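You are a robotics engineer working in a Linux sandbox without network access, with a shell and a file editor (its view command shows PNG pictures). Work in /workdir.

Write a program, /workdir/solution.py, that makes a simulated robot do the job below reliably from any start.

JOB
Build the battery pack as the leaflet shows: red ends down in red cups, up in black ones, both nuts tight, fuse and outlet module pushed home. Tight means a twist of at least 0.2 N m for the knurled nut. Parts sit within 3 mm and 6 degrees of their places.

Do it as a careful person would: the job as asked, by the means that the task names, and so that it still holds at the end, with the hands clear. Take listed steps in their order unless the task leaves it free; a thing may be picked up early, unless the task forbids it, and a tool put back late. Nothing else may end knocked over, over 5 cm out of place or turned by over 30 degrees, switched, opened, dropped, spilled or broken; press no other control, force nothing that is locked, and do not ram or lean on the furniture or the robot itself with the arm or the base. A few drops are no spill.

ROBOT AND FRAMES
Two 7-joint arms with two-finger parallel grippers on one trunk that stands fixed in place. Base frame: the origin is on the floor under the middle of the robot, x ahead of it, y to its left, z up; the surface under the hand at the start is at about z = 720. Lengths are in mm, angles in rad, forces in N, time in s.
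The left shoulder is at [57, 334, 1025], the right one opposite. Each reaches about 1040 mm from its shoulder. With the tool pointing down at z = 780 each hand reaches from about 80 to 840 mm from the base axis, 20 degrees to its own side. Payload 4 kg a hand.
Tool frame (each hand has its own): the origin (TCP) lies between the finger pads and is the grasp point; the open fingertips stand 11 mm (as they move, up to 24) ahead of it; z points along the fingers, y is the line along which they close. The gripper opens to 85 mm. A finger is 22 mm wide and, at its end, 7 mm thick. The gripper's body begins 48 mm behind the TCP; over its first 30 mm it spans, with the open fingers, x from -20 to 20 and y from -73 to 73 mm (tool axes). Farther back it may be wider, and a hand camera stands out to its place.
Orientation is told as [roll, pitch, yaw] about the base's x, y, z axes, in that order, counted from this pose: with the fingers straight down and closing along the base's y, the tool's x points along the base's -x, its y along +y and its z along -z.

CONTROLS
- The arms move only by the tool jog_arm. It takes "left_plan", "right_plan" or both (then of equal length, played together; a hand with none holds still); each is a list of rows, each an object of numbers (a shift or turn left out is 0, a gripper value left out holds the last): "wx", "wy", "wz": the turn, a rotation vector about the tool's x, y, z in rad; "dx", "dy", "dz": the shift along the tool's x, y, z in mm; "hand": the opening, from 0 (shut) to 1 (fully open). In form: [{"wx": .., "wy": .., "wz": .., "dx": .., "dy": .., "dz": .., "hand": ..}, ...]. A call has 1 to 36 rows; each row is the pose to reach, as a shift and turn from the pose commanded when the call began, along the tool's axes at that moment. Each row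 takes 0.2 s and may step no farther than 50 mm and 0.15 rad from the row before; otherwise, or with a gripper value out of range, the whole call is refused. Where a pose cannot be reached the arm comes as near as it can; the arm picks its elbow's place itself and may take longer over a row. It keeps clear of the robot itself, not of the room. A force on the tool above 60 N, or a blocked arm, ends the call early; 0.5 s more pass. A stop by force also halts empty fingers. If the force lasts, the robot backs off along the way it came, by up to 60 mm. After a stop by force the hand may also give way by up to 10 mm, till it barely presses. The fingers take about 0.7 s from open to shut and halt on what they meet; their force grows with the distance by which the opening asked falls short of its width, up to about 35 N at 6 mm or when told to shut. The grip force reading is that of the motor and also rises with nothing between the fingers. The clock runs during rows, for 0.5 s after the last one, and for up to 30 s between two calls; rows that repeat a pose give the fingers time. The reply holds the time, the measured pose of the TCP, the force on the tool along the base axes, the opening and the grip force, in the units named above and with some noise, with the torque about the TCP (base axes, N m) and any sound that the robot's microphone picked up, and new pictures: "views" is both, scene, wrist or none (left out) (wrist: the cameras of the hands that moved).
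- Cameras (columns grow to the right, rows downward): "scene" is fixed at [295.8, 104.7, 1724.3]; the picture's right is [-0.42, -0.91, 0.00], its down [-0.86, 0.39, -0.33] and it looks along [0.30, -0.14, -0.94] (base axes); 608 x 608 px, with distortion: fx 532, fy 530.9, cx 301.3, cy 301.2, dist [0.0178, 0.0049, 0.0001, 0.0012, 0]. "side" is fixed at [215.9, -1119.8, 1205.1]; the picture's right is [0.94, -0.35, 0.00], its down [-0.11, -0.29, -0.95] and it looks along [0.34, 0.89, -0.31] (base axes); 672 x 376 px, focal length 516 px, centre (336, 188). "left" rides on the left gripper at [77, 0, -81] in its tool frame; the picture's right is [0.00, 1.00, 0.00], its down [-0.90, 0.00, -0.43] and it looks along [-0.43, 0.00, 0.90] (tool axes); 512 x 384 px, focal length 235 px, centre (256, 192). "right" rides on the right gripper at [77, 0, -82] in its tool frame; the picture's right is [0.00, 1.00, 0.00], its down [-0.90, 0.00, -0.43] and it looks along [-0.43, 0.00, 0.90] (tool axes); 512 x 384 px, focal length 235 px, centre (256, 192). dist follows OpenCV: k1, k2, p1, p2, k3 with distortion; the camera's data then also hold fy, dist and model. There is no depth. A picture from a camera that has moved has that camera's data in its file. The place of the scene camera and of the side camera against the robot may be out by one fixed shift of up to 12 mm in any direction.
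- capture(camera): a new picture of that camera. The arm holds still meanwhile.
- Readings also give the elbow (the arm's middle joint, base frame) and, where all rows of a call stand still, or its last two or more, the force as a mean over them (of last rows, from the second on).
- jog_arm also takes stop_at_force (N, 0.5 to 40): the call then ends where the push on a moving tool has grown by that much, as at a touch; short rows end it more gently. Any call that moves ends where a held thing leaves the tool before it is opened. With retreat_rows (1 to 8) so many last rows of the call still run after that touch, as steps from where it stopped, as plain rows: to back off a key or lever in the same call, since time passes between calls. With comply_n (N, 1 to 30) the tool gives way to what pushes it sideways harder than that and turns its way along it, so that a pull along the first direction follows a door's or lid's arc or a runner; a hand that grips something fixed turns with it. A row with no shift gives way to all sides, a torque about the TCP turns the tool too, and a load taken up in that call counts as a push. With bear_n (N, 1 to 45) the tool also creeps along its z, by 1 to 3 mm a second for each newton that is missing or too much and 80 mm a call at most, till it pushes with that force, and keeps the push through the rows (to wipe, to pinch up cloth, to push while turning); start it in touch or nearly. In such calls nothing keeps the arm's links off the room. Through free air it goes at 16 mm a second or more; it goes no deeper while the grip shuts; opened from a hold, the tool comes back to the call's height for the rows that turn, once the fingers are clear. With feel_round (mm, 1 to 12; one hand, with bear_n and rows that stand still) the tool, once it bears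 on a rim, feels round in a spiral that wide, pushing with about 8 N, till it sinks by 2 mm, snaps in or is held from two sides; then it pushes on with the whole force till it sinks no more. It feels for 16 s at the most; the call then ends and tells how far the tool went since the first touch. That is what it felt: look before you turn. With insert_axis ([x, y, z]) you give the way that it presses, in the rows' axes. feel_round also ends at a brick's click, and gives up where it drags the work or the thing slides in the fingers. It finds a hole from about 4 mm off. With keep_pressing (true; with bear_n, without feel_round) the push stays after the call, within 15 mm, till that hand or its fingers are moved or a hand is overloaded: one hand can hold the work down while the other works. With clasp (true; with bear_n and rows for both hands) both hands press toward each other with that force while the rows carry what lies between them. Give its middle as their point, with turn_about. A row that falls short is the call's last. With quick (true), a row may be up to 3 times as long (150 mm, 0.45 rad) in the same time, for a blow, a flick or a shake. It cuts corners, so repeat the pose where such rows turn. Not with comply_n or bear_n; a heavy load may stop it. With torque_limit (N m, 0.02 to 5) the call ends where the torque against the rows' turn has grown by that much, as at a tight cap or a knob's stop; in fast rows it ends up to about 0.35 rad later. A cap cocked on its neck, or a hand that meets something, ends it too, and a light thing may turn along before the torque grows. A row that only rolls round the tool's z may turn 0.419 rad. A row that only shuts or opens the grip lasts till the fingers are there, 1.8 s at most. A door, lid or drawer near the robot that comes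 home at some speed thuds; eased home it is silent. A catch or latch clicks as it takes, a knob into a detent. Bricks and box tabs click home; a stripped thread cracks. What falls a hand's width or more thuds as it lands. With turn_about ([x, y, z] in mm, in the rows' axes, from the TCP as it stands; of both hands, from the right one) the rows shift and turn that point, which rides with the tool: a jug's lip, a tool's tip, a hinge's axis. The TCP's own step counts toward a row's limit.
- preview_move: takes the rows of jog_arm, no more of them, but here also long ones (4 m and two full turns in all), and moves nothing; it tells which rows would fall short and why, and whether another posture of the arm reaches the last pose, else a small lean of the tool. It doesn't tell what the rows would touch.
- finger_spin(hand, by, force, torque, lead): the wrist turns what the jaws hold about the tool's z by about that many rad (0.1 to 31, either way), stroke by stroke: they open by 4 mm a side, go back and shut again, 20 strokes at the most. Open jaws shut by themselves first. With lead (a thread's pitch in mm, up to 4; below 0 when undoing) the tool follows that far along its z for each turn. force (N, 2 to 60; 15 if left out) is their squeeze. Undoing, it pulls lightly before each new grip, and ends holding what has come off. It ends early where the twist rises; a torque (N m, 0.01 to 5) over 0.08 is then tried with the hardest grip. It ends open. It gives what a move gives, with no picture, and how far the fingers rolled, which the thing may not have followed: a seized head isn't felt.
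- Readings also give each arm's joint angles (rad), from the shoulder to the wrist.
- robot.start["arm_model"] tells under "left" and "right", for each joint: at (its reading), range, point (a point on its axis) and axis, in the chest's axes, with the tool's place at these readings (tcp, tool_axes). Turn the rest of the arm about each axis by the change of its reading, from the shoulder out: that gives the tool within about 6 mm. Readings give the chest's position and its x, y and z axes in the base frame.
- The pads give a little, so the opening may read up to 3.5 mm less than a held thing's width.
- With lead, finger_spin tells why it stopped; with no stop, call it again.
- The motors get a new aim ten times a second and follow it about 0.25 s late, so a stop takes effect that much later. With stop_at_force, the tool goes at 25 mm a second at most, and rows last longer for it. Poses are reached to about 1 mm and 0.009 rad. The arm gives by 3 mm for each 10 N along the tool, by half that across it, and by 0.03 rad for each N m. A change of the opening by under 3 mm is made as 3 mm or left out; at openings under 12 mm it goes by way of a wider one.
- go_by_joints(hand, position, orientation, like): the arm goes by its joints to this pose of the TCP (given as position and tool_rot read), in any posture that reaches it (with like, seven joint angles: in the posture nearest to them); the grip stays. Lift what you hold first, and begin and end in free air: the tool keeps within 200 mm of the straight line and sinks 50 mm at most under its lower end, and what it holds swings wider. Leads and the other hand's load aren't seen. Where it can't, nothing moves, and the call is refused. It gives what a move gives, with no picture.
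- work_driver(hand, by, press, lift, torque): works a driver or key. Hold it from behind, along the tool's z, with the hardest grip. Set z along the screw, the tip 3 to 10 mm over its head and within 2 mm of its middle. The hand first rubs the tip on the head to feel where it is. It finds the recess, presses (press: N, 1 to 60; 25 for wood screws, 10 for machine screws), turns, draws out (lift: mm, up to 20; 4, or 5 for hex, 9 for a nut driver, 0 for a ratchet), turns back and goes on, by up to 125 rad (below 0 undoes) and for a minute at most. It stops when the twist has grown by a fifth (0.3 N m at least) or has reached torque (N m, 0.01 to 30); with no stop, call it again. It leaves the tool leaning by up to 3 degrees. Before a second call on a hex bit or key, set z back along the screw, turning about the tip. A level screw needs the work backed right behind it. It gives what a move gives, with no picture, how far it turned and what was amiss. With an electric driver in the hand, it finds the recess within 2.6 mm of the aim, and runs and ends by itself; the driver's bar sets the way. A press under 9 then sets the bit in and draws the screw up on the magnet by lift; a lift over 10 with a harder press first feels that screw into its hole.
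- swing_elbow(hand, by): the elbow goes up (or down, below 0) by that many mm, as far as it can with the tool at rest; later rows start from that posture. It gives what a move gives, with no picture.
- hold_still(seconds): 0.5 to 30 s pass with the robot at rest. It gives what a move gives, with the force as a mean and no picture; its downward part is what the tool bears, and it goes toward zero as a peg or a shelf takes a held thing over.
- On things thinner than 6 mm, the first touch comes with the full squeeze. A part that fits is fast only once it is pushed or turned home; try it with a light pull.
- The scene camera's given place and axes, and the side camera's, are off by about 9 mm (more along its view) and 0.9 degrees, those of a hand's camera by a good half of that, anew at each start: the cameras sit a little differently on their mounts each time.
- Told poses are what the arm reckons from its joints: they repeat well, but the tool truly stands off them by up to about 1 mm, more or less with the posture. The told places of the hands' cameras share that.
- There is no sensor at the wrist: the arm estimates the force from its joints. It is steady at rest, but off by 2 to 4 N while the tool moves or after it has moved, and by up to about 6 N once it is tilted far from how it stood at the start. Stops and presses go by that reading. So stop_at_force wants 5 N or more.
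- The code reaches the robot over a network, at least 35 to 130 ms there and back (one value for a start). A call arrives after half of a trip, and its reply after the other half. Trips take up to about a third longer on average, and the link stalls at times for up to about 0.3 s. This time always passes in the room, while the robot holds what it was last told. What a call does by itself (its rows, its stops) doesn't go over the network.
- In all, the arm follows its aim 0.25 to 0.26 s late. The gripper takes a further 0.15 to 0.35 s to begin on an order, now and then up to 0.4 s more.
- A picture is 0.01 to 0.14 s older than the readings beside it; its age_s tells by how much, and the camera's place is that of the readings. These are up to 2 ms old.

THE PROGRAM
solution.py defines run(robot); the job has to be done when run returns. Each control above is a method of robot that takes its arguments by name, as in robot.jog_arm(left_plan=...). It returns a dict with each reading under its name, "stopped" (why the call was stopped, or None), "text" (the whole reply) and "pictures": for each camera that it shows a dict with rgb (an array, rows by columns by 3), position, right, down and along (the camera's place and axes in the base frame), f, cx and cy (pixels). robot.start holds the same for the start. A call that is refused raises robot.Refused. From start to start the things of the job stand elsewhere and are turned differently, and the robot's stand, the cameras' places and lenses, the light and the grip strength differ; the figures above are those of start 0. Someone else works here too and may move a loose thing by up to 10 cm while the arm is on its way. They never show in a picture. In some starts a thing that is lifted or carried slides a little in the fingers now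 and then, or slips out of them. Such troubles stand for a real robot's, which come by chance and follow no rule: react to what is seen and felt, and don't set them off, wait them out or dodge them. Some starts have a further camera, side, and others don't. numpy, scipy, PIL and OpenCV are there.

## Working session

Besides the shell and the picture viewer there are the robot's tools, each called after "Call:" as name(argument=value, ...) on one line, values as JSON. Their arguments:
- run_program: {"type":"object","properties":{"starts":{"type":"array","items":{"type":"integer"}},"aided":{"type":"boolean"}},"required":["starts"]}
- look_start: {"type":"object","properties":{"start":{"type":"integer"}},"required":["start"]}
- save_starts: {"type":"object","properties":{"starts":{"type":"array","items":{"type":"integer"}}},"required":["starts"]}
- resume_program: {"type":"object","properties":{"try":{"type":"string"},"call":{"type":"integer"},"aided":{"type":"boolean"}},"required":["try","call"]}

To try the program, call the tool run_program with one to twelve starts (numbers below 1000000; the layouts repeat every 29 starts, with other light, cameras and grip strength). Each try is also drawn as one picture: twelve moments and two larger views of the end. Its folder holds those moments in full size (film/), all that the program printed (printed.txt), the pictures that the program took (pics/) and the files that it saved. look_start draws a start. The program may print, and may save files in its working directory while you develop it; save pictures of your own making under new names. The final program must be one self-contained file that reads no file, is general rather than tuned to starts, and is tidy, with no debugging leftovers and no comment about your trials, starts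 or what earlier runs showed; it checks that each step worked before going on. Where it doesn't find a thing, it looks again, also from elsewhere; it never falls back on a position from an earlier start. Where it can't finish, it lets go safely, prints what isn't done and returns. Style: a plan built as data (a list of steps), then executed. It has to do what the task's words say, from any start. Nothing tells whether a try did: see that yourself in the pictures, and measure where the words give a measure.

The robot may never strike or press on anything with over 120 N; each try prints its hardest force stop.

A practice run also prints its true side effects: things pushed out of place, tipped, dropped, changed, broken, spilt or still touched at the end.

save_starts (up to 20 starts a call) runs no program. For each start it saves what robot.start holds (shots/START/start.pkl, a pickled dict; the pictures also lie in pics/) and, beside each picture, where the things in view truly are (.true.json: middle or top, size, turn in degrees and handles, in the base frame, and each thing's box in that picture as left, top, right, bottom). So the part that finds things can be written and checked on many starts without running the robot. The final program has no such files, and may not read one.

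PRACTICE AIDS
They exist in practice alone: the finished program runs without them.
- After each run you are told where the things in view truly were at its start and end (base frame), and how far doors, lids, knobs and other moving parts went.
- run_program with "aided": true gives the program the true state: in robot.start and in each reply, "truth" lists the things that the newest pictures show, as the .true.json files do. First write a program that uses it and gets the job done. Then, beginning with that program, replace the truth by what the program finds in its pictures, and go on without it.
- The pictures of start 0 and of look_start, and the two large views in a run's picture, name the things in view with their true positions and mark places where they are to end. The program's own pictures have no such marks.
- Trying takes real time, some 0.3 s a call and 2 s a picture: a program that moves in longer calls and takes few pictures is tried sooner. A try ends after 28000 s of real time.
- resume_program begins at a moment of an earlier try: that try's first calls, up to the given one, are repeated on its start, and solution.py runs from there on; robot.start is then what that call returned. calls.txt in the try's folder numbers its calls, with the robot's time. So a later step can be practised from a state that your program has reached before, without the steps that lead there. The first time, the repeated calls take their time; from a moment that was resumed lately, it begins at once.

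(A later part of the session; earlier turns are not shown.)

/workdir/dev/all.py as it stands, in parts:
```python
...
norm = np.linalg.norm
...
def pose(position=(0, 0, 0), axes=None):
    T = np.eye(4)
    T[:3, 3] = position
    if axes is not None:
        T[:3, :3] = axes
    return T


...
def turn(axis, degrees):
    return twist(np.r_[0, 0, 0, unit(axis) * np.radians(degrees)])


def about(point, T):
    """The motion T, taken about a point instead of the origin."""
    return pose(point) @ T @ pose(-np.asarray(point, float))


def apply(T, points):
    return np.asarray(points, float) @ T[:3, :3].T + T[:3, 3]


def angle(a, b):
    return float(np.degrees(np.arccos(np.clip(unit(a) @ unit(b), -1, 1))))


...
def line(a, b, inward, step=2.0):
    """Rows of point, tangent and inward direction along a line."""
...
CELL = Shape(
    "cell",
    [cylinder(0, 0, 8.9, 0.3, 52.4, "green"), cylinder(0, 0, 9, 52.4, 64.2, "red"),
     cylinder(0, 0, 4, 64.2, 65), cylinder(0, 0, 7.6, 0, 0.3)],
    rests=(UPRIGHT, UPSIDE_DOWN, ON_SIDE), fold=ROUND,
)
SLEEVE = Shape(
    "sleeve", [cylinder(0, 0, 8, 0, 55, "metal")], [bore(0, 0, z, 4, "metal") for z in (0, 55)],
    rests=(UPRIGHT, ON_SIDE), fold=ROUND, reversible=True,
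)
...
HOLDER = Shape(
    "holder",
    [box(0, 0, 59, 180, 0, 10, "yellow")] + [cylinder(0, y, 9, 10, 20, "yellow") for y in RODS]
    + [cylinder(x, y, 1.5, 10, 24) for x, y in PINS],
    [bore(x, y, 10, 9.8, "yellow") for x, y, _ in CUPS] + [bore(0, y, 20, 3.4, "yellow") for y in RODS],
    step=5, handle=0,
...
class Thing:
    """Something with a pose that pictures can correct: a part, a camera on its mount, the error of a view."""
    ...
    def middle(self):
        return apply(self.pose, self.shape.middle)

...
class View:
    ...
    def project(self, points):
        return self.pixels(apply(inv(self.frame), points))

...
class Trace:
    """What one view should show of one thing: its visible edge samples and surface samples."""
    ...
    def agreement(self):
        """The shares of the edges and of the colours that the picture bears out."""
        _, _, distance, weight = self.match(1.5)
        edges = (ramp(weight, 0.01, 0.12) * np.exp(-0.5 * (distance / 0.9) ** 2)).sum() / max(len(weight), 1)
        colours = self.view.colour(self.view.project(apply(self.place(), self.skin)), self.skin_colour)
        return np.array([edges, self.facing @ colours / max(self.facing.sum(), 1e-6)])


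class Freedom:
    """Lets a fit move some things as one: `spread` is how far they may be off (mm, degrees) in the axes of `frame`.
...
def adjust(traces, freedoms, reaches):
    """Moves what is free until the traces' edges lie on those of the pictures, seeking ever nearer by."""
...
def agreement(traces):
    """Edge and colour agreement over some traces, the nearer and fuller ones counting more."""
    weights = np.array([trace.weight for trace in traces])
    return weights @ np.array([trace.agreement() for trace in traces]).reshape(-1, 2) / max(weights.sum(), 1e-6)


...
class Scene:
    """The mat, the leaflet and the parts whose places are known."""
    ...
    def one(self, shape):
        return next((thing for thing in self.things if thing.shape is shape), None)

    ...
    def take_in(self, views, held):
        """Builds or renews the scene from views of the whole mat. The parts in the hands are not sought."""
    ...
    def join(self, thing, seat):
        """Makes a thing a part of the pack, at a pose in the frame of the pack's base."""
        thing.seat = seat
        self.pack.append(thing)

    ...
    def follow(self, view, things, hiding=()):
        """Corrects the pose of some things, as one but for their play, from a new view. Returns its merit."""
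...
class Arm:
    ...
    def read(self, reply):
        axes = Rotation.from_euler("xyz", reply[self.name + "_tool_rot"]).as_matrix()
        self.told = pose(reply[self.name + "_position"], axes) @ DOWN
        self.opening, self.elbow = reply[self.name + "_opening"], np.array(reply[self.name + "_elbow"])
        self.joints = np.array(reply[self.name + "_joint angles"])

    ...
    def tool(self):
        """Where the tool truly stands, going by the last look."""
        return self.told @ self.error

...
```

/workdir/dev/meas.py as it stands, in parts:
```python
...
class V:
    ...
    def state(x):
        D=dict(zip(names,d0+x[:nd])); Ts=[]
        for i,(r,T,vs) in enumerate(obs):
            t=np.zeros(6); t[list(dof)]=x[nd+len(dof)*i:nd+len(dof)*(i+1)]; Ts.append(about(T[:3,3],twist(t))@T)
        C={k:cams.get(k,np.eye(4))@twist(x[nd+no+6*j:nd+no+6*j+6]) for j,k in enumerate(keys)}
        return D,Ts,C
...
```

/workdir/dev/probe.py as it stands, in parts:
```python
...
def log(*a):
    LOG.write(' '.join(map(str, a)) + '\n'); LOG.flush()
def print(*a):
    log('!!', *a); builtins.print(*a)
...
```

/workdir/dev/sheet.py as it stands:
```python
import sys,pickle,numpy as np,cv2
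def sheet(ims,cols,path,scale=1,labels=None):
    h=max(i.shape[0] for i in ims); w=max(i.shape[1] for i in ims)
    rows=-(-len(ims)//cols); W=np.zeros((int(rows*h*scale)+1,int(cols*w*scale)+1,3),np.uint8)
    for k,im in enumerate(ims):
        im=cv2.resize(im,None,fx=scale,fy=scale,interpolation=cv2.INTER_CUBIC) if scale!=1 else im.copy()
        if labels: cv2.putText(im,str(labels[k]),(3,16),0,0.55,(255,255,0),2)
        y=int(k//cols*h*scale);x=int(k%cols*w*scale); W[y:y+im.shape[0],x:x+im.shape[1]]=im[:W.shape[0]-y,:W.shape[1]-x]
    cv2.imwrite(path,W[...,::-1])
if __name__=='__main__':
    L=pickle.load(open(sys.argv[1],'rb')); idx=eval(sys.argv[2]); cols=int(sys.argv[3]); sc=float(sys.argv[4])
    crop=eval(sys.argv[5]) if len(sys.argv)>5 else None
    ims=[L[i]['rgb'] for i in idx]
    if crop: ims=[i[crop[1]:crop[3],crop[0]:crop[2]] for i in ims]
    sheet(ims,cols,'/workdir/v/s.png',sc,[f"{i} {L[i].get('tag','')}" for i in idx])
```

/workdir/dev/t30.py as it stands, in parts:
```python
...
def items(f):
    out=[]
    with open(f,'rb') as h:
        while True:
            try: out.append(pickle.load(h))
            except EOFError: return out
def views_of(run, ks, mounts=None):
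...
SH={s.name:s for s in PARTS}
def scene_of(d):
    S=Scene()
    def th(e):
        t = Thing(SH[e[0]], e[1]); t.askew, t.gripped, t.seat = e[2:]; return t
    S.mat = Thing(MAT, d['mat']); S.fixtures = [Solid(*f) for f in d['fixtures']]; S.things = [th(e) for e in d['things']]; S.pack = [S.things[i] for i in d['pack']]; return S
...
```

```bash
cd /workdir; cat dev/lib.py | head -30; cat dev/build.py; cd dev; python build.py >/dev/null; cat > t46.py <<'E'
from t30 import *
import lib
run=sys.argv[1]; name=sys.argv[2]
_fit=lib.fit
def fit(thing,views,others,flat):
    p=thing.middle; m=_fit(thing,views,others,flat)
    if thing.shape.name==name: print('fit',flat,p.round(),'->',thing.middle.round(1),thing.pose[:3,1].round(2),thing.pose[:3,2].round(2),'%.2f ev %.0f'%(m,thing.evidence))
    return m
lib.fit=fit
S=Scene(); S.take_in(views_of(run,range(1,13)),[]); t=S.one(SH[name]); print(t.pose.round(2))
E
python t46.py 018_start53 board
```

```text
import sys,pickle,glob,json,time
sys.path.insert(0,'/workdir/dev')
from sheet import sheet
exec(compile(''.join(open(f).read() for f in sorted(glob.glob('/workdir/src/*.py'))),'/workdir/dev/all.py','exec'))
open('/workdir/dev/all.py','w').write(''.join(open(f).read() for f in sorted(glob.glob('/workdir/src/*.py'))))
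np.set_printoptions(precision=2,suppress=True,linewidth=220)
R0=np.diag([-1.,1,-1])
def toolpose(rd,h): return pose(rd[h+'_position'],Rotation.from_euler('xyz',rd[h+'_tool_rot']).as_matrix()@R0)
def campose(p): return pose(p['position'],Rotation.from_matrix(np.c_[p['right'],p['down'],p['along']]).as_matrix())
def load(run,tags=None):
    L=[p for p in pickle.load(open(f'/workdir/runs/{run}/log.pkl','rb')) if p['cam'] in('left','right') and (tags is None or p['tag'] in tags)]
    M={}; V=[]
    for p in L:
        h=p['cam']; t=toolpose(p['read'],h)
        if h not in M: M[h]=Mount(inv(t)@campose(p)); M[h].told=M[h].pose
        v=View(p,M[h],t,p['read'][h+'_opening']); v.rgb=p['rgb']; v.name=h; v.tag=p['tag']; V.append(v)
    return V,M
def truth(s):
    out=[]
    for c in('scene','side','left','right'):
        for t in json.load(open(f'/workdir/shots/{s}/pics/000_{c}.true.json'))['things']:
            if not any(t['centre']==o['centre'] for o in out): out.append(t)
    return out
def draw(view,traces,scale=2,crop=False,mask=False,pad=20):
    im=cv2.resize(view.rgb,None,fx=scale,fy=scale,interpolation=cv2.INTER_CUBIC); U=[]
    if mask: m=cv2.resize(view.free,None,fx=scale,fy=scale,interpolation=cv2.INTER_NEAREST); im[cv2.Canny(m*255,50,100)>0]=(0,255,255)
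    for t in traces:
        if t.view is not view: continue
        u=(t.laid()[1]+.5)*scale-.5; U.append(u)
        for q in u:
import sys,glob,pickle,os,base64,zlib
src=''.join(open(f).read() for f in sorted(glob.glob('/workdir/src/*.py')))
def items(f):
    out=[]
    with open(f,'rb') as h:
        while True:
            try: out.append(pickle.load(h))
            except EOFError: return out
if __name__=='__main__':
    if len(sys.argv)>1:
        pf='/workdir/dev/prints.pkl'
        pr=pickle.load(open(pf,'rb')) if os.path.exists(pf) else {}
        for d in glob.glob('/workdir/shots/*/start.pkl'):
            n=int(d.split('/')[-2])
            if n not in pr.values(): st=pickle.load(open(d,'rb')); pr[tuple(map(float,st['left_position']))+tuple(map(float,st['right_position']))]=n
        pickle.dump(pr,open(pf,'wb'))
        src+=open('/workdir/dev/probe.py').read()+'PRINTS = %r\n'%pr
        if sys.argv[1]!='-': src+=open('/workdir/dev/'+sys.argv[1]).read()
        if len(sys.argv)>2:
            run,n=sys.argv[2],int(sys.argv[3]); st=[s for s in items(f'/workdir/runs/{run}/states.pkl') if s and s['n']==n][-1]
            src+='RESUME = %r\n'%base64.b64encode(zlib.compress(pickle.dumps((items(f'/workdir/runs/{run}/start.pkl')[0],st))))
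    open('/workdir/solution.py','w').write(src); compile(src,'solution.py','exec')
fit False [ 667. -243.  740.] -> [ 668.8 -250.5  751.6] [ 0.   -1.   -0.01] [-0.01 -0.01  1.  ] 0.50 ev 501
fit False [ 667. -249.  737.] -> [ 669.2 -249.3  748.9] [0.   0.99 0.12] [-0.03 -0.12  0.99] 0.53 ev 451
fit False [ 667. -277.  740.] -> [ 668.7 -264.1  751.7] [-0.    1.   -0.01] [-0.04  0.01  1.  ] 0.33 ev 219
fit False [ 666. -292.  747.] -> [ 668.7 -286.2  752. ] [-0.   -1.    0.01] [-0.05  0.01  1.  ] 0.32 ev 185
fit False [ 669. -250.  752.] -> [ 668.9 -250.5  751.7] [ 0.   -1.   -0.01] [-0.01 -0.01  1.  ] 0.51 ev 506
[[  -1.     -0.      0.    668.97]
 [   0.     -1.      0.   -250.14]
 [   0.      0.      1.    740.  ]
 [   0.      0.      0.      1.  ]]
```

```bash
cd /workdir; cat src/30_vision.py
```

```text
# ---------------------------------------------------------------------------
# Vision. Shapes are laid over the pictures of the hand cameras and moved
# until their edges and colours agree with them.
# ---------------------------------------------------------------------------

MAT_COLOUR = np.array([0.43, 0.58, 0.69], np.float32)
FAR = 1500.0


def sample(image, pixels, method=cv2.INTER_LINEAR):
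    """Image values at an array of (column, row) pairs; 0 outside the image."""
    flat = np.asarray(pixels, np.float32).reshape(-1, 2)
    padded = np.full((-(-max(len(flat), 1) // 1024) * 1024, 2), -9, np.float32)
    padded[:len(flat)] = flat
    values = cv2.remap(image, padded.reshape(-1, 1024, 2), None, method)
    return values.reshape((-1,) + image.shape[2:])[:len(flat)].reshape(pixels.shape[:-1] + image.shape[2:])


def colour_gain(rgb, usual):
    """The factors that give the mat its standard colour in a picture; the usual ones where it shows too little of it."""
    image = rgb[::3, ::3].astype(np.float32) / 255
    hue, saturation, value = cv2.split(cv2.cvtColor(image, cv2.COLOR_RGB2HSV))
    mat = (hue > 188) & (hue < 222) & (saturation > 0.2) & (value > 0.25)
    if mat.mean() < 0.06:
        return usual
    red, green, blue = np.median(image[mat], axis=0)
    return MAT_COLOUR / np.array([red, green, blue if blue < 0.98 else max(blue, 1.19 * green)], np.float32)


def colour_maps(image, gain):
    """For each of COLOURS, how well each pixel of a balanced picture agrees with it, from 0 to 255."""
    hue, saturation, value = cv2.split(cv2.cvtColor(cv2.GaussianBlur(image, (0, 0), 0.5), cv2.COLOR_RGB2HSV))
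    overexposed = ramp(value / gain[0], 0.8, 0.9)

    def tint(middle, width, soft, pale, rich):
        off = np.abs((hue - middle + 180) % 360 - 180)
        return ramp(off, width + soft, width) * ramp(saturation, pale, rich) * ramp(value, 0.06, 0.12)

    plain = ramp(saturation, 0.30, 0.20)
    ripple = cv2.GaussianBlur(np.abs(value - cv2.GaussianBlur(value, (0, 0), 1.5)), (0, 0), 2)
    grey, tan = plain * ramp(value, 0.1, 0.2), tint(42, 14, 8, 0.1, 0.2) * ramp(saturation, 0.56, 0.42)
    maps = {
        None: np.full_like(hue, 0.6),
        "mat": tint(205, 9, 7, 0.17, 0.27),
        "wood": tint(32, 10, 8, 0.2, 0.3) * ramp(saturation, 0.66, 0.58),
        "blue": tint(230, 15, 4, 0.15, 0.25),
        "red": tint(358, 11, 6, 0.15, 0.3),
        "green": tint(128, 30, 20, 0.15, 0.3),
        "yellow": np.maximum(tint(50, 8, 6, 0.3, 0.42), tint(58, 7, 5, 0.14, 0.24)),
        "orange": np.maximum(tint(21, 7, 5, 0.48, 0.6), 0.9 * overexposed * tint(24, 9, 3, 0.33, 0.43)),
        "white": plain * ramp(value, 0.3, 0.45),
        "ivory": np.maximum(plain * ramp(value, 0.2, 0.4), 0.7 * tan * ramp(value, 0.7, 0.55)),
        "grey": grey,
        "metal": np.maximum(grey, 0.4 * tan),
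        "knurl": np.maximum(np.maximum(grey, 0.6 * tan), ramp(ripple, 0.025, 0.05)),
        "black": ramp(saturation * value, 0.12, 0.07) * ramp(value, 0.62, 0.48),
    }
    return np.vstack([np.uint8(255 * maps[colour] + 0.5) for colour in COLOURS])


class Thing:
    """Something with a pose that pictures can correct: a part, a camera on its mount, the error of a view."""

    def __init__(self, shape=None, place=None):
        self.shape, self.pose = shape, np.eye(4) if place is None else place
        self.askew, self.gripped, self.seat, self.evidence = False, None, None, 0.0

    @property
    def middle(self):
        return apply(self.pose, self.shape.middle)

    @property
    def solids(self):
        return moved(self.pose, self.shape.solids)


class Mount(Thing):
    """A hand camera: its pose in the tool frame, and the factors that balance its colours."""

    def __init__(self, place):
        super().__init__(None, place)
        self.gain = np.ones(3, np.float32)


class View:
    """One picture of a hand camera, with the pose of the tool and the opening at that moment."""

    def __init__(self, picture, mount, tool, opening):
        self.mount, self.tool, self.opening, self.error = mount, tool, opening, Thing()
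        self.focal, self.centre = picture["f"], np.array([picture["cx"], picture["cy"]]) - 0.5
        mount.gain = colour_gain(picture["rgb"], mount.gain)
        image = picture["rgb"].astype(np.float32) / 255 * mount.gain
        self.size = np.array(image.shape[1::-1])
        self.colours = colour_maps(image, mount.gain)
        smooth = cv2.GaussianBlur(image, (0, 0), 0.6)
        across, down = (cv2.Scharr(smooth, cv2.CV_32F, *order, scale=1 / 32) for order in ((1, 0), (0, 1)))
        self.tensor = np.dstack([np.einsum("ijk,ijk->ij", a, b)
                                 for a, b in ((across, across), (across, down), (down, down))])
        self.faint = max(0.025, 3 * float(np.sqrt(np.median(self.tensor[::4, ::4, 0]))))
        self.cover_hand()

    @property
    def hand(self):
        """Where the tool truly was."""
        return self.tool @ self.error.pose

    @property
    def frame(self):
        return self.hand @ self.mount.pose

    def pixels(self, local):
        return local[..., :2] / np.maximum(local[..., 2:], 5) * self.focal + self.centre

    def project(self, points):
        return self.pixels(apply(inv(self.frame), points))

    def cover_hand(self, load=()):
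        """Marks the pixels that the hand's own fingers, the solids of its load and the picture's border leave free."""
        self.free = 1 - self.stencil(moved(self.hand, gripper(self.opening)[:11] + list(load)), 2)
        self.free[:4] = self.free[-4:] = self.free[:, :4] = self.free[:, -4:] = 0

    def stencil(self, solids, grow):
        """The pixels that some solids cover, grown by so many."""
        covered = np.zeros(self.size[::-1], np.uint8)
        for solid in solids:
            local = apply(inv(self.frame), solid_hull(solid, 40))
            if (local[:, 2] > 10).any():
                pixels = self.pixels(local[local[:, 2] > 10]).round().astype(np.int32)
                cv2.fillConvexPoly(covered, cv2.convexHull(pixels), 1)
        return cv2.dilate(covered, np.ones((2 * grow + 1,) * 2, np.uint8))

    def backdrop(self, solids):
        """For each pixel: how deep the view is free of some known solids, and how well they account for its colour."""
        depth, explained = np.float32(FAR) * self.free, np.zeros(self.free.shape, np.float32)
        for solid in solids:
            row, column = np.nonzero(self.stencil([solid], 2) & self.free)
            ends = apply(self.frame, FAR * np.c_[(np.c_[column, row] - self.centre) / self.focal, np.ones(len(row))])
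            met = FAR * (1 - Solids([solid]).cover(ends, self.frame[:3, 3], 0.3))
            row, column, met = (values[met < depth[row, column]] for values in (row, column, met))
            depth[row, column] = met
            explained[row, column] = self.colours[COLOURS.index(solid.colour) * self.size[1] + row, column] / 255 if solid.colour else 1
        return depth, cv2.dilate(explained, np.ones((3, 3), np.uint8))

    def shows(self, pixels):
        return sample(self.free, pixels, cv2.INTER_NEAREST) > 0

    def colour(self, pixels, colours):
        """How well the pixels agree with the colours; these are indices that broadcast against them."""
        lookup = np.clip(pixels, 0, self.size - 1)
        lookup[..., 1] += colours * self.size[1]
        return sample(self.colours, lookup) / np.float32(255)

    def contrast(self, pixels, normals, method=cv2.INTER_LINEAR):
        """The strength of the edges that cross the given normals at the pixels."""
        xx, xy, yy = np.moveaxis(sample(self.tensor, pixels, method), -1, 0)
        a, b = normals[:, :1], normals[:, 1:]
        return np.maximum(a * a * xx + 2 * a * b * xy + b * b * yy, 0) / np.sqrt(np.maximum(xx + yy, 1e-6))


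class Trace:
    """What one view should show of one thing: its visible edge samples and surface samples."""

    def __init__(self, view, thing, others=None, carried_along=False, most=450):
        self.view, self.thing, self.carried_along = view, thing, carried_along
        shape, place = thing.shape, self.place()
        eye = apply(inv(place), view.frame[:3, 3])

        def visible(points):
            world = apply(place, points)
            seen = view.shows(view.project(world)) if shape.name != "pads" else np.ones(len(points), bool)
            seen[seen] = ~shape.body.hides(points[seen], eye, -0.12)
            if others is not None:
                seen[seen] = ~others.hides(world[seen], view.frame[:3, 3], -0.12)
            return np.flatnonzero(seen)

        rows, colours, edges = shape.outline(eye)
        keep = visible(rows[:, :3])
        keep = keep[np.linspace(0, len(keep) - 1, min(len(keep), most)).astype(int)]
        self.rows, self.row_colour, self.edge = rows[keep], colours[keep], edges[keep]
        facing = (unit(eye - shape.skin[:, :3]) * shape.skin[:, 3:]).sum(1)
        front = np.flatnonzero(facing > 0.2)
        keep = front[visible(shape.skin[front, :3])]
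        self.share = facing[keep].sum() / max(facing[front].sum(), 1e-6)
        keep = keep[np.linspace(0, len(keep) - 1, min(len(keep), most // 3)).astype(int)]
        self.skin, self.skin_colour = shape.skin[keep, :3], shape.skin_colour[keep]
        self.facing = facing[keep] / (np.bincount(self.skin_colour)[self.skin_colour] + 15)
        self.scale = view.focal / norm(eye - shape.middle)
        self.weight = self.share * min(self.scale, 1.5) ** 2

    def place(self):
        """The thing's pose in the base frame. One that the hand carries along has its pose in the tool frame."""
        return self.view.hand @ self.thing.pose if self.carried_along else self.thing.pose

    def laid(self):
        """The edge samples in the camera's frame, their pixels, and their normals there, which point inward."""
        rows = carried(inv(self.view.frame) @ self.place(), self.rows)
        pixels = self.view.pixels(rows[:, :3])
        along, inward = (self.view.pixels(rows[:, :3] + 0.1 * rows[:, i:i + 3]) - pixels for i in (3, 6))
        normals = unit(along[:, ::-1] * [1, -1])
        return rows[:, :3], pixels, normals * np.where((normals * inward).sum(1) < 0, -1, 1)[:, None]

    def support(self, pixels, normals, contrast):
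        """How much the picture speaks for the edges at the pixels (samples by trials)."""
        inside = self.view.colour(pixels + 1.4 * normals[:, None], self.row_colour[:, None])
        return contrast / (contrast + 2 * self.view.faint) * (0.25 + 0.75 * inside)

    def rate(self, motions):
        """A score for each of some motions of the thing, given as 4 x 4 matrices in the base frame."""
        normals, scores = self.laid()[2], []
        for into in batches(inv(self.view.frame) @ motions @ self.place(), 250):
            edge, skin = (self.view.pixels(np.einsum("mij,nj->nmi", into[:, :3, :3], points, optimize=True) + into[:, :3, 3])
                          for points in (self.rows[:, :3], self.skin))
            edges = self.support(edge, normals, self.view.contrast(edge, normals)).sum(0) / max(len(self.rows), 1)
            colours = self.facing @ self.view.colour(skin, self.skin_colour[:, None])
            scores.append(edges + 0.5 * colours / max(self.facing.sum(), 1e-6))
        return np.concatenate(scores)

    def match(self, reach):
        """For each sample: its point, the gradient of its distance from the picture's edge, that distance, a weight."""
        local, pixels, normals = self.laid()
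        steps = np.arange(-reach - 1, reach + 1.1, 0.5)
        across = pixels[:, None] + steps[:, None] * normals[:, None]
        contrast = self.view.contrast(across, normals, cv2.INTER_CUBIC)
        inner = contrast[:, 2:-2]
        peaks = (inner >= contrast[:, 1:-3]) & (inner > contrast[:, 3:-1])
        support = peaks * self.support(across[:, 2:-2], normals, inner)
        best = (support * np.exp(-0.7 * (steps[2:-2] / reach) ** 2)).argmax(1)
        each = np.arange(len(best))
        before, top, after = (contrast[each, best + i] for i in (0, 2, 4))
        found = steps[best + 2] + np.clip(0.5 * (before - after) / np.minimum(before - 2 * top + after, -1e-6), -1, 1)
        depth = local[:, 2:]
        gradient = np.c_[normals, -(normals * local[:, :2] / depth).sum(1)] * self.view.focal / depth
        points, directions = np.hsplit(carried(self.view.frame, np.c_[local, gradient]), 2)
        return points, directions, -found, support[each, best] ** 2

    def agreement(self):
        """The shares of the edges and of the colours that the picture bears out."""
        _, _, distance, weight = self.match(1.5)
        edges = (ramp(weight, 0.01, 0.12) * np.exp(-0.5 * (distance / 0.9) ** 2)).sum() / max(len(weight), 1)
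        colours = self.view.colour(self.view.project(apply(self.place(), self.skin)), self.skin_colour)
        return np.array([edges, self.facing @ colours / max(self.facing.sum(), 1e-6)])


class Freedom:
    """Lets a fit move some things as one: `spread` is how far they may be off (mm, degrees) in the axes of `frame`.

    `off` is the motion by which they have been moved already.
    """

    def __init__(self, things, frame, spread, off=np.eye(4)):
        self.things, self.frame = things, frame
        self.spread = np.array(spread, float) * np.repeat([1, np.pi / 180], 3) + 1e-9
        self.state = untwist(off) / self.spread

    def step(self, by):
        self.state = self.state + by
        for thing in self.things:
            thing.pose = self.frame @ twist(by * self.spread) @ inv(self.frame) @ thing.pose

    def lever(self, trace):
        """The frame (in the base frame) in which it moves the trace's samples against the picture, and the sense."""
        view = trace.view
        if trace.thing in self.things:
            return (view.hand @ self.frame if trace.carried_along else self.frame), 1
        if view.mount in self.things or (view.error in self.things and not trace.carried_along):
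            return view.tool @ self.frame, -1
        return None


def adjust(traces, freedoms, reaches):
    """Moves what is free until the traces' edges lie on those of the pictures, seeking ever nearer by."""
    size = 6 * len(freedoms)
    for reach in reaches:
        terms = []
        for trace in traces:
            points, directions, distance, weight = trace.match(reach)
            columns, slopes = [], []
            for i, freedom in enumerate(freedoms):
                lever = freedom.lever(trace)
                if lever is not None:
                    point, direction = np.hsplit(carried(inv(lever[0]), np.c_[points, directions]), 2)
                    slopes.append(lever[1] * np.c_[direction, np.cross(point, direction)] * freedom.spread)
                    columns += range(6 * i, 6 * i + 6)
            if columns:
                terms.append((columns, np.hstack(slopes), distance, weight))
        state, step = np.concatenate([freedom.state for freedom in freedoms]), np.zeros(size)
        for tolerance in (reach / 2, reach / 3, reach / 4):
            matrix, vector = np.eye(size), state.copy()
            for columns, slope, distance, weight in terms:
                trust = 2 * weight / (1 + ((distance + slope @ step[columns]) / tolerance) ** 2)
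                matrix[np.ix_(columns, columns)] += slope.T @ (slope * trust[:, None])
                vector[columns] += slope.T @ (trust * distance)
            step = -np.linalg.solve(matrix, vector)
        for freedom, by in zip(freedoms, step.reshape(-1, 6)):
            freedom.step(by)


def motions(frame, *spans):
    """Motions for every combination of shifts (mm) and turns (degrees) in the axes of a frame."""
    rows = grid(*spans)
    local = np.tile(np.eye(4), (len(rows), 1, 1))
    local[:, :3, :3], local[:, :3, 3] = Rotation.from_rotvec(rows[:, 3:], degrees=True).as_matrix(), rows[:, :3]
    return frame @ local @ inv(frame)


def either_way(far, step):
    return np.arange(-int(far / step), int(far / step) + 1) * float(step)


def agreement(traces):
    """Edge and colour agreement over some traces, the nearer and fuller ones counting more."""
    weights = np.array([trace.weight for trace in traces])
    return weights @ np.array([trace.agreement() for trace in traces]).reshape(-1, 2) / max(weights.sum(), 1e-6)
```

```bash
cd /workdir/dev; cat > t47.py <<'E'
from t30 import *
import re
for run in sys.argv[1:]:
    L=open('/workdir/runs/%s/log.txt'%run).read().split('\n'); ks={}; on=False
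    for l in L:
        if 'MOVE fetch' in l: on=True
        m=re.search(r'v(\d+) follow (.*) merit',l)
        if m and on: ks[int(m[1])]=m[2]; on=False
    out=[]
    for v in views_of(run,ks):
        S=scene_of(v.state); a=v.state['arms'][0 if np.allclose(v.state['arms'][0]['told'],v.tool) else 1]; v.mount.pose=a['mount']
        t=min((t for t in S.loose if t.shape.name==ks[v.k]),key=lambda t:norm(t.middle-v.tool[:3,3]))
        if t.shape in (CELL,SLEEVE,HOLDER): continue
        s0=S.follow(v,[t]); p=t.pose; sc=[]
        for ax in (X,Y,Z):
            t.pose=p@about(t.shape.middle,turn(ax,180)); v.error.pose=np.eye(4); sc.append(S.follow(v,[t]))
        out.append('%s%d z%.0f %.2f|%s'%(t.shape.name[:3],v.k,angle(p[:3,2],Z),s0,' '.join('%.2f'%s for s in sc)))
    print(run,'; '.join(out),flush=True)
E
python t47.py 018_start53 $(cd ../runs; ls -d 015* 013*)
```

```text
018_start53 red266 z0 0.86|0.86 0.86 0.86; bla280 z0 0.95|0.95 0.95 0.95; blu285 z0 0.85|0.84 0.84 0.85; boa299 z0 0.49|0.26 0.26 0.80; boa312 z0 0.49|0.33 0.20 0.79; boa325 z0 0.77|0.31 0.31 0.44; nut330 z0 0.46|0.19 0.19 0.46; nut343 z0 0.48|0.19 0.18 0.49; nut353 z0 0.68|0.40 0.41 0.69; nut366 z90 0.52|0.50 0.50 0.53; nut369 z180 0.00|0.00 0.00 0.01; nut382 z0 0.54|0.55 0.55 0.54
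013_start1 
013_start10 red93 z0 0.92|0.93 0.93 0.92; bla99 z0 0.86|0.85 0.85 0.86; blu103 z0 0.75|0.75 0.75 0.75; boa109 z0 0.67|0.24 0.24 0.40; nut115 z0 0.56|0.35 0.35 0.56; nut123 z0 0.76|0.40 0.41 0.77; fus259 z90 0.73|0.20 0.20 0.73; fus262 z90 0.62|0.09 0.09 0.61; out269 z0 0.89|0.33 0.34 0.89
013_start11 
013_start12 red126 z0 0.88|0.87 0.87 0.88; bla130 z0 0.89|0.89 0.88 0.89; blu134 z0 0.83|0.82 0.82 0.83; boa139 z0 0.68|0.22 0.22 0.37; nut149 z0 0.68|0.37 0.38 0.68; nut157 z0 0.62|0.33 0.33 0.62
013_start13 red92 z0 0.93|0.94 0.94 0.93; bla101 z0 0.92|0.92 0.92 0.92; blu107 z0 0.79|0.80 0.80 0.79; boa116 z0 0.74|0.14 0.13 0.44; nut122 z0 0.45|0.26 0.27 0.44; nut131 z0 0.70|0.37 0.37 0.69; fus155 z90 0.75|0.22 0.22 0.74; out171 z0 0.80|0.28 0.28 0.80
013_start17 red86 z0 0.76|0.74 0.74 0.76; bla92 z0 0.87|0.86 0.86 0.87; blu98 z0 0.71|0.68 0.68 0.72; boa102 z0 0.63|0.22 0.19 0.39; nut106 z0 0.67|0.39 0.39 0.67; nut130 z0 0.69|0.36 0.36 0.68; fus138 z90 0.01|0.01 0.01 0.01; fus151 z90 0.73|0.06 0.06 0.72
013_start2 
013_start21 
013_start4 
013_start5 
013_start6 
013_start7 
015_start44 red91 z0 0.92|0.92 0.92 0.92; bla100 z0 0.90|0.90 0.90 0.90; blu105 z0 0.74|0.73 0.73 0.74; boa110 z0 0.70|0.20 0.20 0.41; nut116 z0 0.54|0.35 0.36 0.54; nut154 z0 0.69|0.39 0.41 0.68; fus190 z90 0.62|0.12 0.12 0.62; fus203 z90 0.71|0.08 0.08 0.71; fus206 z90 0.60|0.09 0.09 0.58; out212 z0 0.85|0.28 0.28 0.85
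015_start46 red93 z0 0.89|0.88 0.88 0.89; bla98 z0 0.85|0.83 0.83 0.85; blu103 z0 0.69|0.64 0.64 0.69; boa110 z0 0.65|0.20 0.20 0.35; nut115 z0 0.68|0.37 0.37 0.68; nut151 z0 0.50|0.28 0.28 0.49; fus201 z90 0.69|0.12 0.12 0.69; out210 z0 0.88|0.32 0.32 0.88
015_start47 red103 z0 0.93|0.93 0.93 0.93; bla114 z0 0.87|0.85 0.85 0.87; blu120 z0 0.81|0.80 0.80 0.81; boa129 z0 0.66|0.21 0.19 0.37; nut135 z0 0.65|0.37 0.38 0.64; nut186 z0 0.59|0.37 0.37 0.59; fus222 z90 0.78|0.15 0.15 0.81; fus228 z90 0.67|0.19 0.13 0.67; fus241 z90 0.74|0.41 0.42 0.75; out255 z0 0.75|0.29 0.29 0.75
015_start48 red84 z0 0.93|0.93 0.93 0.93; bla88 z0 0.93|0.93 0.93 0.93; blu92 z0 0.85|0.84 0.84 0.85; boa97 z0 0.69|0.22 0.23 0.36; nut101 z0 0.72|0.43 0.45 0.71; nut137 z0 0.58|0.37 0.37 0.58; fus174 z90 0.70|0.06 0.09 0.68; fus177 z90 0.66|0.20 0.20 0.66; out186 z0 0.89|0.39 0.39 0.89
015_start49 red84 z0 0.92|0.91 0.91 0.92
015_start50 red108 z0 0.96|0.96 0.96 0.96; bla115 z0 0.92|0.93 0.93 0.92; blu122 z0 0.82|0.81 0.81 0.82; boa130 z0 0.70|0.20 0.19 0.42; nut137 z0 0.78|0.51 0.50 0.76; nut173 z90 0.37|0.36 0.37 0.33; nut176 z90 0.53|0.52 0.52 0.52; nut179 z180 0.54|0.53 0.53 0.55; nut195 z78 0.55|0.46 0.48 0.52; nut208 z91 0.26|0.42 0.41 0.45; nut221 z90 0.44|0.51 0.53 0.44
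015_start51 red82 z0 0.94|0.94 0.94 0.94; bla87 z0 0.94|0.94 0.94 0.94; blu91 z0 0.89|0.90 0.90 0.89; boa96 z0 0.69|0.19 0.19 0.38; nut100 z0 0.70|0.44 0.44 0.70; nut137 z0 0.63|0.43 0.43 0.64; fus177 z90 0.67|0.05 0.05 0.68; out186 z0 0.88|0.33 0.33 0.88
015_start59 red77 z0 0.75|0.73 0.73 0.75; bla82 z0 0.73|0.69 0.69 0.74; blu92 z0 0.79|0.77 0.77 0.79; boa96 z0 0.61|0.22 0.22 0.34
015_start60 red91 z0 0.78|0.77 0.77 0.78; bla100 z0 0.93|0.93 0.93 0.93; blu105 z0 0.90|0.90 0.90 0.90; boa110 z0 0.73|0.27 0.27 0.43; nut114 z0 0.00|0.05 0.06 0.02; nut127 z0 0.82|0.47 0.47 0.84; nut163 z0 0.00|0.00 0.00 0.00; nut176 z0 0.68|0.48 0.47 0.67; nut182 z0 0.68|0.39 0.39 0.67; fus219 z90 0.60|0.23 0.23 0.62; out240 z180 0.86|0.34 0.34 0.86
```

```bash
cd /workdir/dev; cat > t48.py <<'E'
from t30 import *
E_=[e for e in items('/workdir/runs/018_start53/views.pkl') if e['state'] and any(a['load'] and 'link' in a['load'][0] for a in e['state']['arms'])]
out=[]
for e in E_:
    A=e['state']['arms']; h=[i for i in (0,1) if A[i]['load']][0]
    if e['arm']==('left','right')[h]: continue
    v=views_of('018_start53',[e['k']])[0]; t=Thing(SH[A[h]['load'][0]],A[h]['told']@A[h]['load'][1])
    tr=Trace(v,t); adjust([tr],[Freedom([t],pose(t.middle),(2,2,2,1,1,1))],[4,3,2,1.5]); print(e['k'],t.shape.name,tr.agreement())
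    xs=np.arange(-32,32,.1); ys=np.arange(-30,30,.1); G=np.stack(np.meshgrid(xs,ys),-1); Pn=np.dstack([G,0*G[...,0]])
    px=v.project(apply(t.pose,Pn.reshape(-1,3))).reshape(G.shape).astype(np.float32)
    im=cv2.remap(v.rgb,px,None,cv2.INTER_CUBIC); im=np.clip(im*1.8,0,255).astype(np.uint8)
    for x in range(-30,31,10): cv2.line(im,(int((x+32)*10),0),(int((x+32)*10),12),(255,255,0)); cv2.line(im,(0,int((x+30)*10)),(12,int((x+30)*10)),(255,255,0))
    out.append(im)
cv2.imwrite('../v/m.jpg',np.hstack(out)[...,::-1])
E
python t48.py
```

```text
267 red link [0.61 0.52]
286 blue link [0.5  0.37]
```

View /workdir/v/m.jpg

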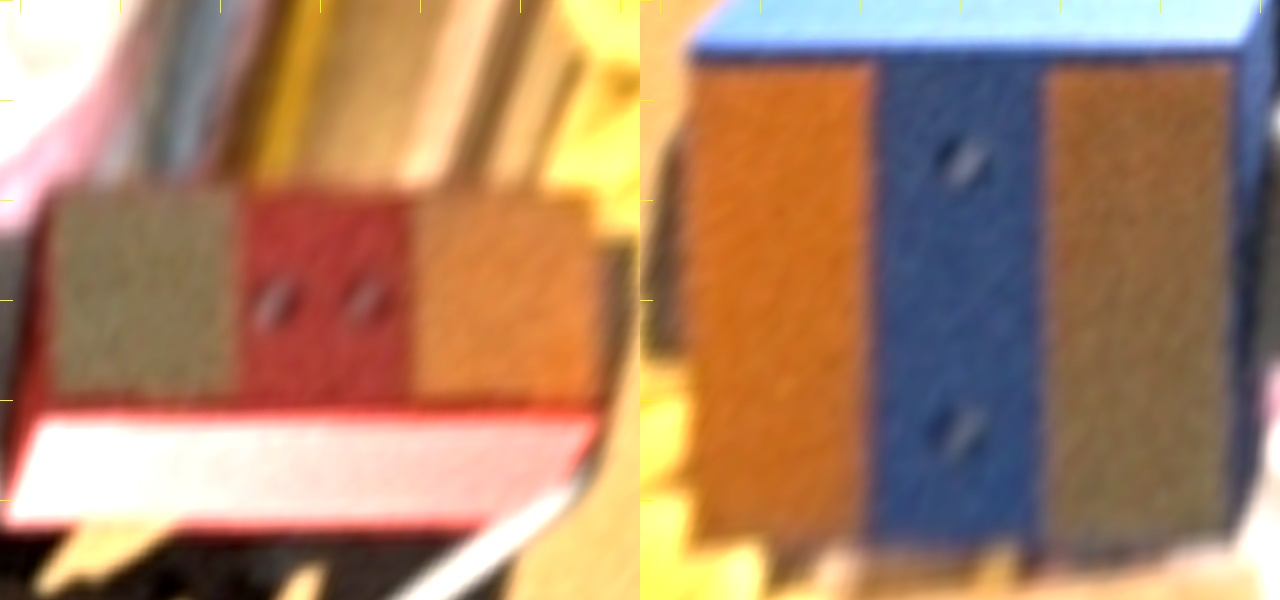

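```bash
cd /workdir; cat src/10_geometry.py
```

```text
import contextlib
import functools
import itertools
import re
from collections import namedtuple

import cv2
import numpy as np
from scipy import ndimage
from scipy.spatial.transform import Rotation

# ---------------------------------------------------------------------------
# Geometry. Poses are 4 x 4 matrices; lengths are in mm.
# ---------------------------------------------------------------------------

X, Y, Z = np.eye(3)
norm = np.linalg.norm
inv = np.linalg.inv


def unit(v):
    return np.asarray(v, float) / (norm(v, axis=-1, keepdims=True) + 1e-12)


def pose(position=(0, 0, 0), axes=None):
    T = np.eye(4)
    T[:3, 3] = position
    if axes is not None:
        T[:3, :3] = axes
    return T


def shift(x=0.0, y=0.0, z=0.0):
    return pose((x, y, z))


def twist(v):
    """The pose with shift v[:3] and rotation vector v[3:]."""
    return pose(v[:3], cv2.Rodrigues(np.array(v[3:], float))[0])


def untwist(T):
    return np.r_[T[:3, 3], Rotation.from_matrix(T[:3, :3]).as_rotvec()]


def turn(axis, degrees):
    return twist(np.r_[0, 0, 0, unit(axis) * np.radians(degrees)])


def about(point, T):
    """The motion T, taken about a point instead of the origin."""
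    return pose(point) @ T @ pose(-np.asarray(point, float))


def apply(T, points):
    return np.asarray(points, float) @ T[:3, :3].T + T[:3, 3]


def angle(a, b):
    return float(np.degrees(np.arccos(np.clip(unit(a) @ unit(b), -1, 1))))


def gap(A, B):
    """Distance (mm) and angle (degrees) between two poses."""
    v = untwist(inv(A) @ B)
    return norm(v[:3]), np.degrees(norm(v[3:]))


def aligning(a, b):
    """The least turn that takes direction a to direction b."""
    axis = np.cross(a, b)
    return turn(axis if norm(axis) > 1e-6 else np.cross(a, [0.3, 0.5, 0.8]), angle(a, b))


def between(A, B, shares, extra=0):
    """Poses on the way from A to B: z swings the shortest way, and the roll about it takes `extra` more turns."""
    relative = inv(A) @ B
    swing = aligning(Z, relative[:3, 2])
    rolled = inv(swing) @ relative
    swing, roll = untwist(swing)[3:], np.degrees(np.arctan2(rolled[1, 0], rolled[0, 0])) + 360 * extra
    return np.array([A @ twist(share * np.r_[relative[:3, 3], swing]) @ turn(Z, share * roll) for share in shares])


def spaced(low, high, step):
    """Middles of equal pieces, about `step` long, of a span."""
    n = max(1, int(round((high - low) / step)))
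    return low + (np.arange(n) + 0.5) * (high - low) / n


def grid(*spans):
    """Every combination of one value from each span, as rows."""
    return np.stack(np.meshgrid(*spans, indexing="ij"), -1).reshape(-1, len(spans)).astype(float)


def batches(rows, most):
    return np.array_split(rows, 1 + len(rows) // most)


def ramp(value, low, high):
    """0 at `low`, 1 at `high`, and level beyond them."""
    return np.clip((value - low) / (high - low), 0, 1)


Solid = namedtuple("Solid", "round frame half colour")


def box(x, y, length, width, low, high, colour=None):
    return Solid(False, shift(x, y, (low + high) / 2), np.array([length, width, high - low]) / 2, colour)


def cylinder(x, y, radius, low, high, colour=None):
    return Solid(True, shift(x, y, (low + high) / 2), np.array([radius, radius, (high - low) / 2]), colour)


def moved(T, solids):
    return [s._replace(frame=T @ s.frame) for s in solids]


class Solids:
    """A set of boxes and cylinders that answers distance and line-of-sight questions."""

    def __init__(self, solids):
        self.items = list(solids)
        frames = np.array([s.frame for s in self.items]).reshape(-1, 4, 4)
        self.axes, self.centres = frames[:, :3, :3], frames[:, :3, 3]
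        self.half = np.array([s.half for s in self.items]).reshape(-1, 3)
        self.round = np.array([s.round for s in self.items], bool)
        self.extent = np.einsum("mij,mj->mi", np.abs(self.axes), self.half)

    def bounds(self):
        return (self.centres - self.extent).min(0), (self.centres + self.extent).max(0)

    def near(self, low, high):
        return np.flatnonzero(((self.centres + self.extent > low) & (self.centres - self.extent < high)).all(1))

    def local(self, points, which):
        return (points[None] - self.centres[which, None]) @ self.axes[which]

    def distance(self, points, cap=15.0):
        """Signed distance from each point to the nearest solid, `cap` at most."""
        least = np.full(len(points), float(cap))
        if not len(points):
            return least
        for i in self.near(points.min(0) - cap, points.max(0) + cap):
            close = np.flatnonzero((np.abs(points - self.centres[i]) < self.extent[i] + cap).all(1))
            q = np.abs((points[close] - self.centres[i]) @ self.axes[i])
            if self.round[i]:
                q = np.c_[np.hypot(q[:, 0], q[:, 1]) - self.half[i, 0], q[:, 2] - self.half[i, 2]]
            else:
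                q = q - self.half[i]
            least[close] = np.minimum(least[close], norm(np.maximum(q, 0), axis=1) + np.minimum(q.max(1), 0))
        return least

    def cover(self, points, eye, grow=0.0):
        """At what share of the way from each point to the eye its ray leaves the last solid (grown by `grow`); 0 for none."""
        if not len(points):
            return np.zeros(0)
        which = self.near(np.minimum(points.min(0), eye) - 5, np.maximum(points.max(0), eye) + 5)
        start = self.local(points, which)
        ray = self.local(eye[None], which) - start
        ray[np.abs(ray) < 1e-9] = 1e-9
        half = np.maximum(self.half[which, None] + grow, 1e-3)
        a, b = (-half - start) / ray, (half - start) / ray
        enter, leave = np.minimum(a, b).max(2), np.maximum(a, b).min(2)
        square = (ray[..., :2] ** 2).sum(2)
        middle = -(ray[..., :2] * start[..., :2]).sum(2) / square
        spread = middle ** 2 - ((start[..., :2] ** 2).sum(2) - half[..., 0] ** 2) / square
        spread = np.sign(spread) * np.sqrt(np.abs(spread))
        is_round = self.round[which, None]
        enter = np.where(is_round, np.maximum(enter, middle - spread), enter)
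        leave = np.minimum(np.where(is_round, np.minimum(leave, middle + spread), leave), 1)
        return np.where(enter < leave, leave, 0).max(0, initial=0)

    def hides(self, points, eye, grow=0.0):
        return self.cover(points, eye, grow) > 0


def circle(radius, z=0.0, step=2.0):
    """Rows of point, tangent and inward direction round a level circle."""
    a = spaced(0, 2 * np.pi, min(step / radius, 0.6))
    c, s, o = np.cos(a), np.sin(a), np.zeros_like(a)
    return np.c_[radius * c, radius * s, z + o, -s, c, o, -c, -s, o]


def line(a, b, inward, step=2.0):
    """Rows of point, tangent and inward direction along a line."""
    a, b = np.array(a, float), np.array(b, float)
    length = norm(b - a)
    trim = min(1.0, length / 4)
    t = spaced(trim, length - trim, max(step, length / 40))[:, None]
    return np.c_[a + t * unit(b - a), 0 * t + unit(b - a), 0 * t + unit(inward)]


def carried(T, rows):
    """Rows of a point and some directions, moved by T."""
    out = (rows.reshape(-1, 3) @ T[:3, :3].T).reshape(rows.shape)
    out[:, :3] += T[:3, 3]
    return out


def solid_edges(solid):
    """The edges of a solid, one array of rows for each."""
    h = solid.half
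    if solid.round:
        edges = [circle(h[0], z) for z in (-h[2], h[2])]
        for rows in edges:
            rows[:, 6:] = unit(-rows[:, :3] / h ** 2)
    else:
        corners = [np.array(c) for c in itertools.product((-1, 1), repeat=3)]
        edges = [line(a * h, b * h, -a - b) for a, b in itertools.combinations(corners, 2) if (a != b).sum() == 1]
    return [carried(solid.frame, rows) for rows in edges]


def solid_flanks(solid, eye):
    """The two straight outlines that a cylinder shows to an eye."""
    x, y, _ = (eye - solid.frame[:3, 3]) @ solid.frame[:3, :3]
    radius, _, half = solid.half
    if np.hypot(x, y) < 1.05 * radius:
        return []
    turns = np.arctan2(y, x) + np.array([-1, 1]) * np.arccos(radius / np.hypot(x, y))
    feet = radius * np.c_[np.cos(turns), np.sin(turns), [0, 0]]
    return [carried(solid.frame, line(foot - half * Z, foot + half * Z, -foot)) for foot in feet]


def solid_skin(solid, step):
    """Rows of point and outward normal, spread over the surface of a solid."""
    h, rows = solid.half, []
    if solid.round:
        ring = circle(h[0], 0, step)[:, :3]
        rows += [np.c_[ring + z * Z, ring / h[0]] for z in spaced(-h[2], h[2], step)]
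        disc = np.vstack([circle(r, 0, step)[:, :3] for r in spaced(0, h[0], step)])
        rows += [np.c_[disc + side * h[2] * Z, 0 * disc + side * Z] for side in (-1, 1)]
    else:
        for k, side in itertools.product(range(3), (-1, 1)):
            points = grid(*([side * h[k]] if i == k else spaced(-h[i], h[i], step) for i in range(3)))
            rows.append(np.c_[points, 0 * points + side * np.eye(3)[k]])
    return carried(solid.frame, np.vstack(rows))


def solid_hull(solid, step):
    """Points on the surface of a solid, its edges and corners among them."""
    spans = [np.linspace(-h, h, int(np.ceil(2 * h / step)) + 1) for h in solid.half]
    if solid.round:
        ring = circle(solid.half[0], 0, step)[:, :3]
        points = np.vstack([ring + z * Z for z in spans[2]] + [ring / 2 + z * Z for z in spans[2][[0, -1]]])
    else:
        points = grid(*spans)
        points = points[(np.abs(points) > solid.half - 1e-6).any(1)]
    return apply(solid.frame, points)
```

```bash
cd /workdir; grep -n "STOCK" runs/018_start57/log.txt | tail -9 | head -2 | cut -c1-500; python - <<'E'
import cv2,numpy as np,glob
f=sorted(glob.glob('runs/018_start57/film/*')); print(f)
E
cat dev/mock.py | head -60; cat dev/t39.py
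```

```text
818:STOCK missing [] hold[545  91 752] boar[ 670 -300  752] red [ 780 -166  737] blue[ 754 -265  737] blac[ 770 -340  737] fuse[ 876 -140  728]/90 nut[ 532 -126  740] outl[ 542 -264  747] nut[ 559 -347  740] slee[ 783 -125  740]/90
836:STOCK missing [] hold[545  91 752] boar[ 670 -300  752] red [ 780 -166  737] blue[ 754 -265  737] blac[ 770 -340  737] fuse[ 876 -140  728]/90 nut[ 532 -126  740] outl[ 542 -264  747] nut[ 559 -347  740] slee[ 783 -125  740]/90
['runs/018_start57/film/00_0s.png', 'runs/018_start57/film/01_52s.png', 'runs/018_start57/film/02_88s.png', 'runs/018_start57/film/03_146s.png', 'runs/018_start57/film/04_215s.png', 'runs/018_start57/film/05_268s.png', 'runs/018_start57/film/06_405s.png', 'runs/018_start57/film/07_520s.png', 'runs/018_start57/film/08_746s.png', 'runs/018_start57/film/09_921s.png', 'runs/018_start57/film/10_1198s.png', 'runs/018_start57/film/11_1275s.png']
from lib import *
SH={s.name:s for s in PARTS}
def scene_of(s):
    S=Scene(); V,M=load('006_start%d'%s); S.take_in(V); return S
import os
def cached(s):
    f='S%d.pkl'%s
    if not os.path.exists(f):
        S=scene_of(s); pickle.dump((S.mat.pose,S.fixtures,[(t.shape.name,t.pose,t.askew) for t in S.things]),open(f,'wb'))
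    m,fx,th=pickle.load(open(f,'rb')); S=Scene(); S.mat=Thing(MAT,m); S.fixtures=fx
    for n,p,a in th: t=Thing(SH[n],p); t.askew=a; S.things.append(t)
    S.pack=[S.one(BASE)]; return S
class R: pass
def mock(s,S,verbose=False,only=None):
    r=R(); r.start=pickle.load(open(f'/workdir/shots/{s}/start.pkl','rb')); body=Body(r); out=[]; tt=0; n=0
    for step in PLAN:
        if only and not any(o in step.name for o in only):
            t=next(t for t in S.things if t.shape is step.shape and t not in S.pack); t.pose=S.one(step.host).pose@step.offset; S.pack.append(t); continue
        seq=''
        for k in range(8):
            seat=S.one(step.host).pose@step.offset
            t0=time.time(); mv=Router(body,S,step,seat,[]).next_move([t for t in S.things if t.shape is step.shape and t not in S.pack]); dt=time.time()-t0; tt+=dt; n+=1
            if mv is NO_MOVE: seq+=' FAIL'; break
            a=mv.arm; tilt=angle(mv.tool[:3,2],-Z)
            seq+=' %s%s'%(a.name[0].upper(),{'fetch':'f','pass':'>','park':'p','seat':'s'}[mv.kind])+('%.0f'%tilt if tilt>1 and mv.kind!='pass' else '')+('(%.1f)'%mv.cost if k==0 else '')+('[%.0fs]'%dt if dt>4 else '')
            if verbose: print(step.name,mv.kind,a.name,mv.tool[:3,3].round(),mv.tool[:3,2],mv.width,'%.2f %.1fs'%(mv.cost,dt))
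            if mv.kind=='fetch': t=mv.thing; S.things.remove(t); t.pose=squared(t.shape,inv(mv.tool)@t.pose,mv.width); a.load=t; a.width=mv.width
            elif mv.kind=='pass': b=body.other(a); t=a.load; a.load=None; t.pose=inv(mv.taking)@t.pose; b.load=t; b.width=mv.width
            else:
                t=a.load; a.load=None; t.pose=mv.tool@t.pose; S.things.append(t)
                if mv.kind=='seat': S.pack.append(t); t.pose=seat; break
        if 'FAIL' in seq or k==7:
            t=next((a.load for a in body.arms if a.load),None) or next(t for t in S.things if t.shape is step.shape and t not in S.pack)
            seq+=' at %s'%t.pose[:3].round(2).tolist()
            for a in body.arms: a.load=None
            t.pose=seat; S.pack.append(t)
            if t not in S.things: S.things.append(t)
        out.append(step.name[:6]+':'+seq)
    print(s,'base y %.0f'%S.one(BASE).middle[1],'moves',n,'time %.0f'%tt,' | '.join(out),flush=True)
if __name__=='__main__':
    for s in eval(sys.argv[1]): mock(s,cached(s),'v' in sys.argv,[a for a in sys.argv[2:] if a!='v'])
from t30 import *
run,k0,n=sys.argv[1],int(sys.argv[2]),int(sys.argv[3])
ims=[]
for e in items(f'/workdir/runs/{run}/views.pkl'):
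    if k0<=e['k']<k0+n:
        im=cv2.imdecode(e['pic']['rgb'],1)[...,::-1].copy(); cv2.putText(im,str(e['k']),(5,20),0,0.7,(0,255,255),2); ims.append(im)
while len(ims)%3: ims.append(ims[0]*0)
cv2.imwrite('/workdir/v/m.jpg',np.vstack([np.hstack(ims[i:i+3]) for i in range(0,len(ims),3)]),[1,88])
```

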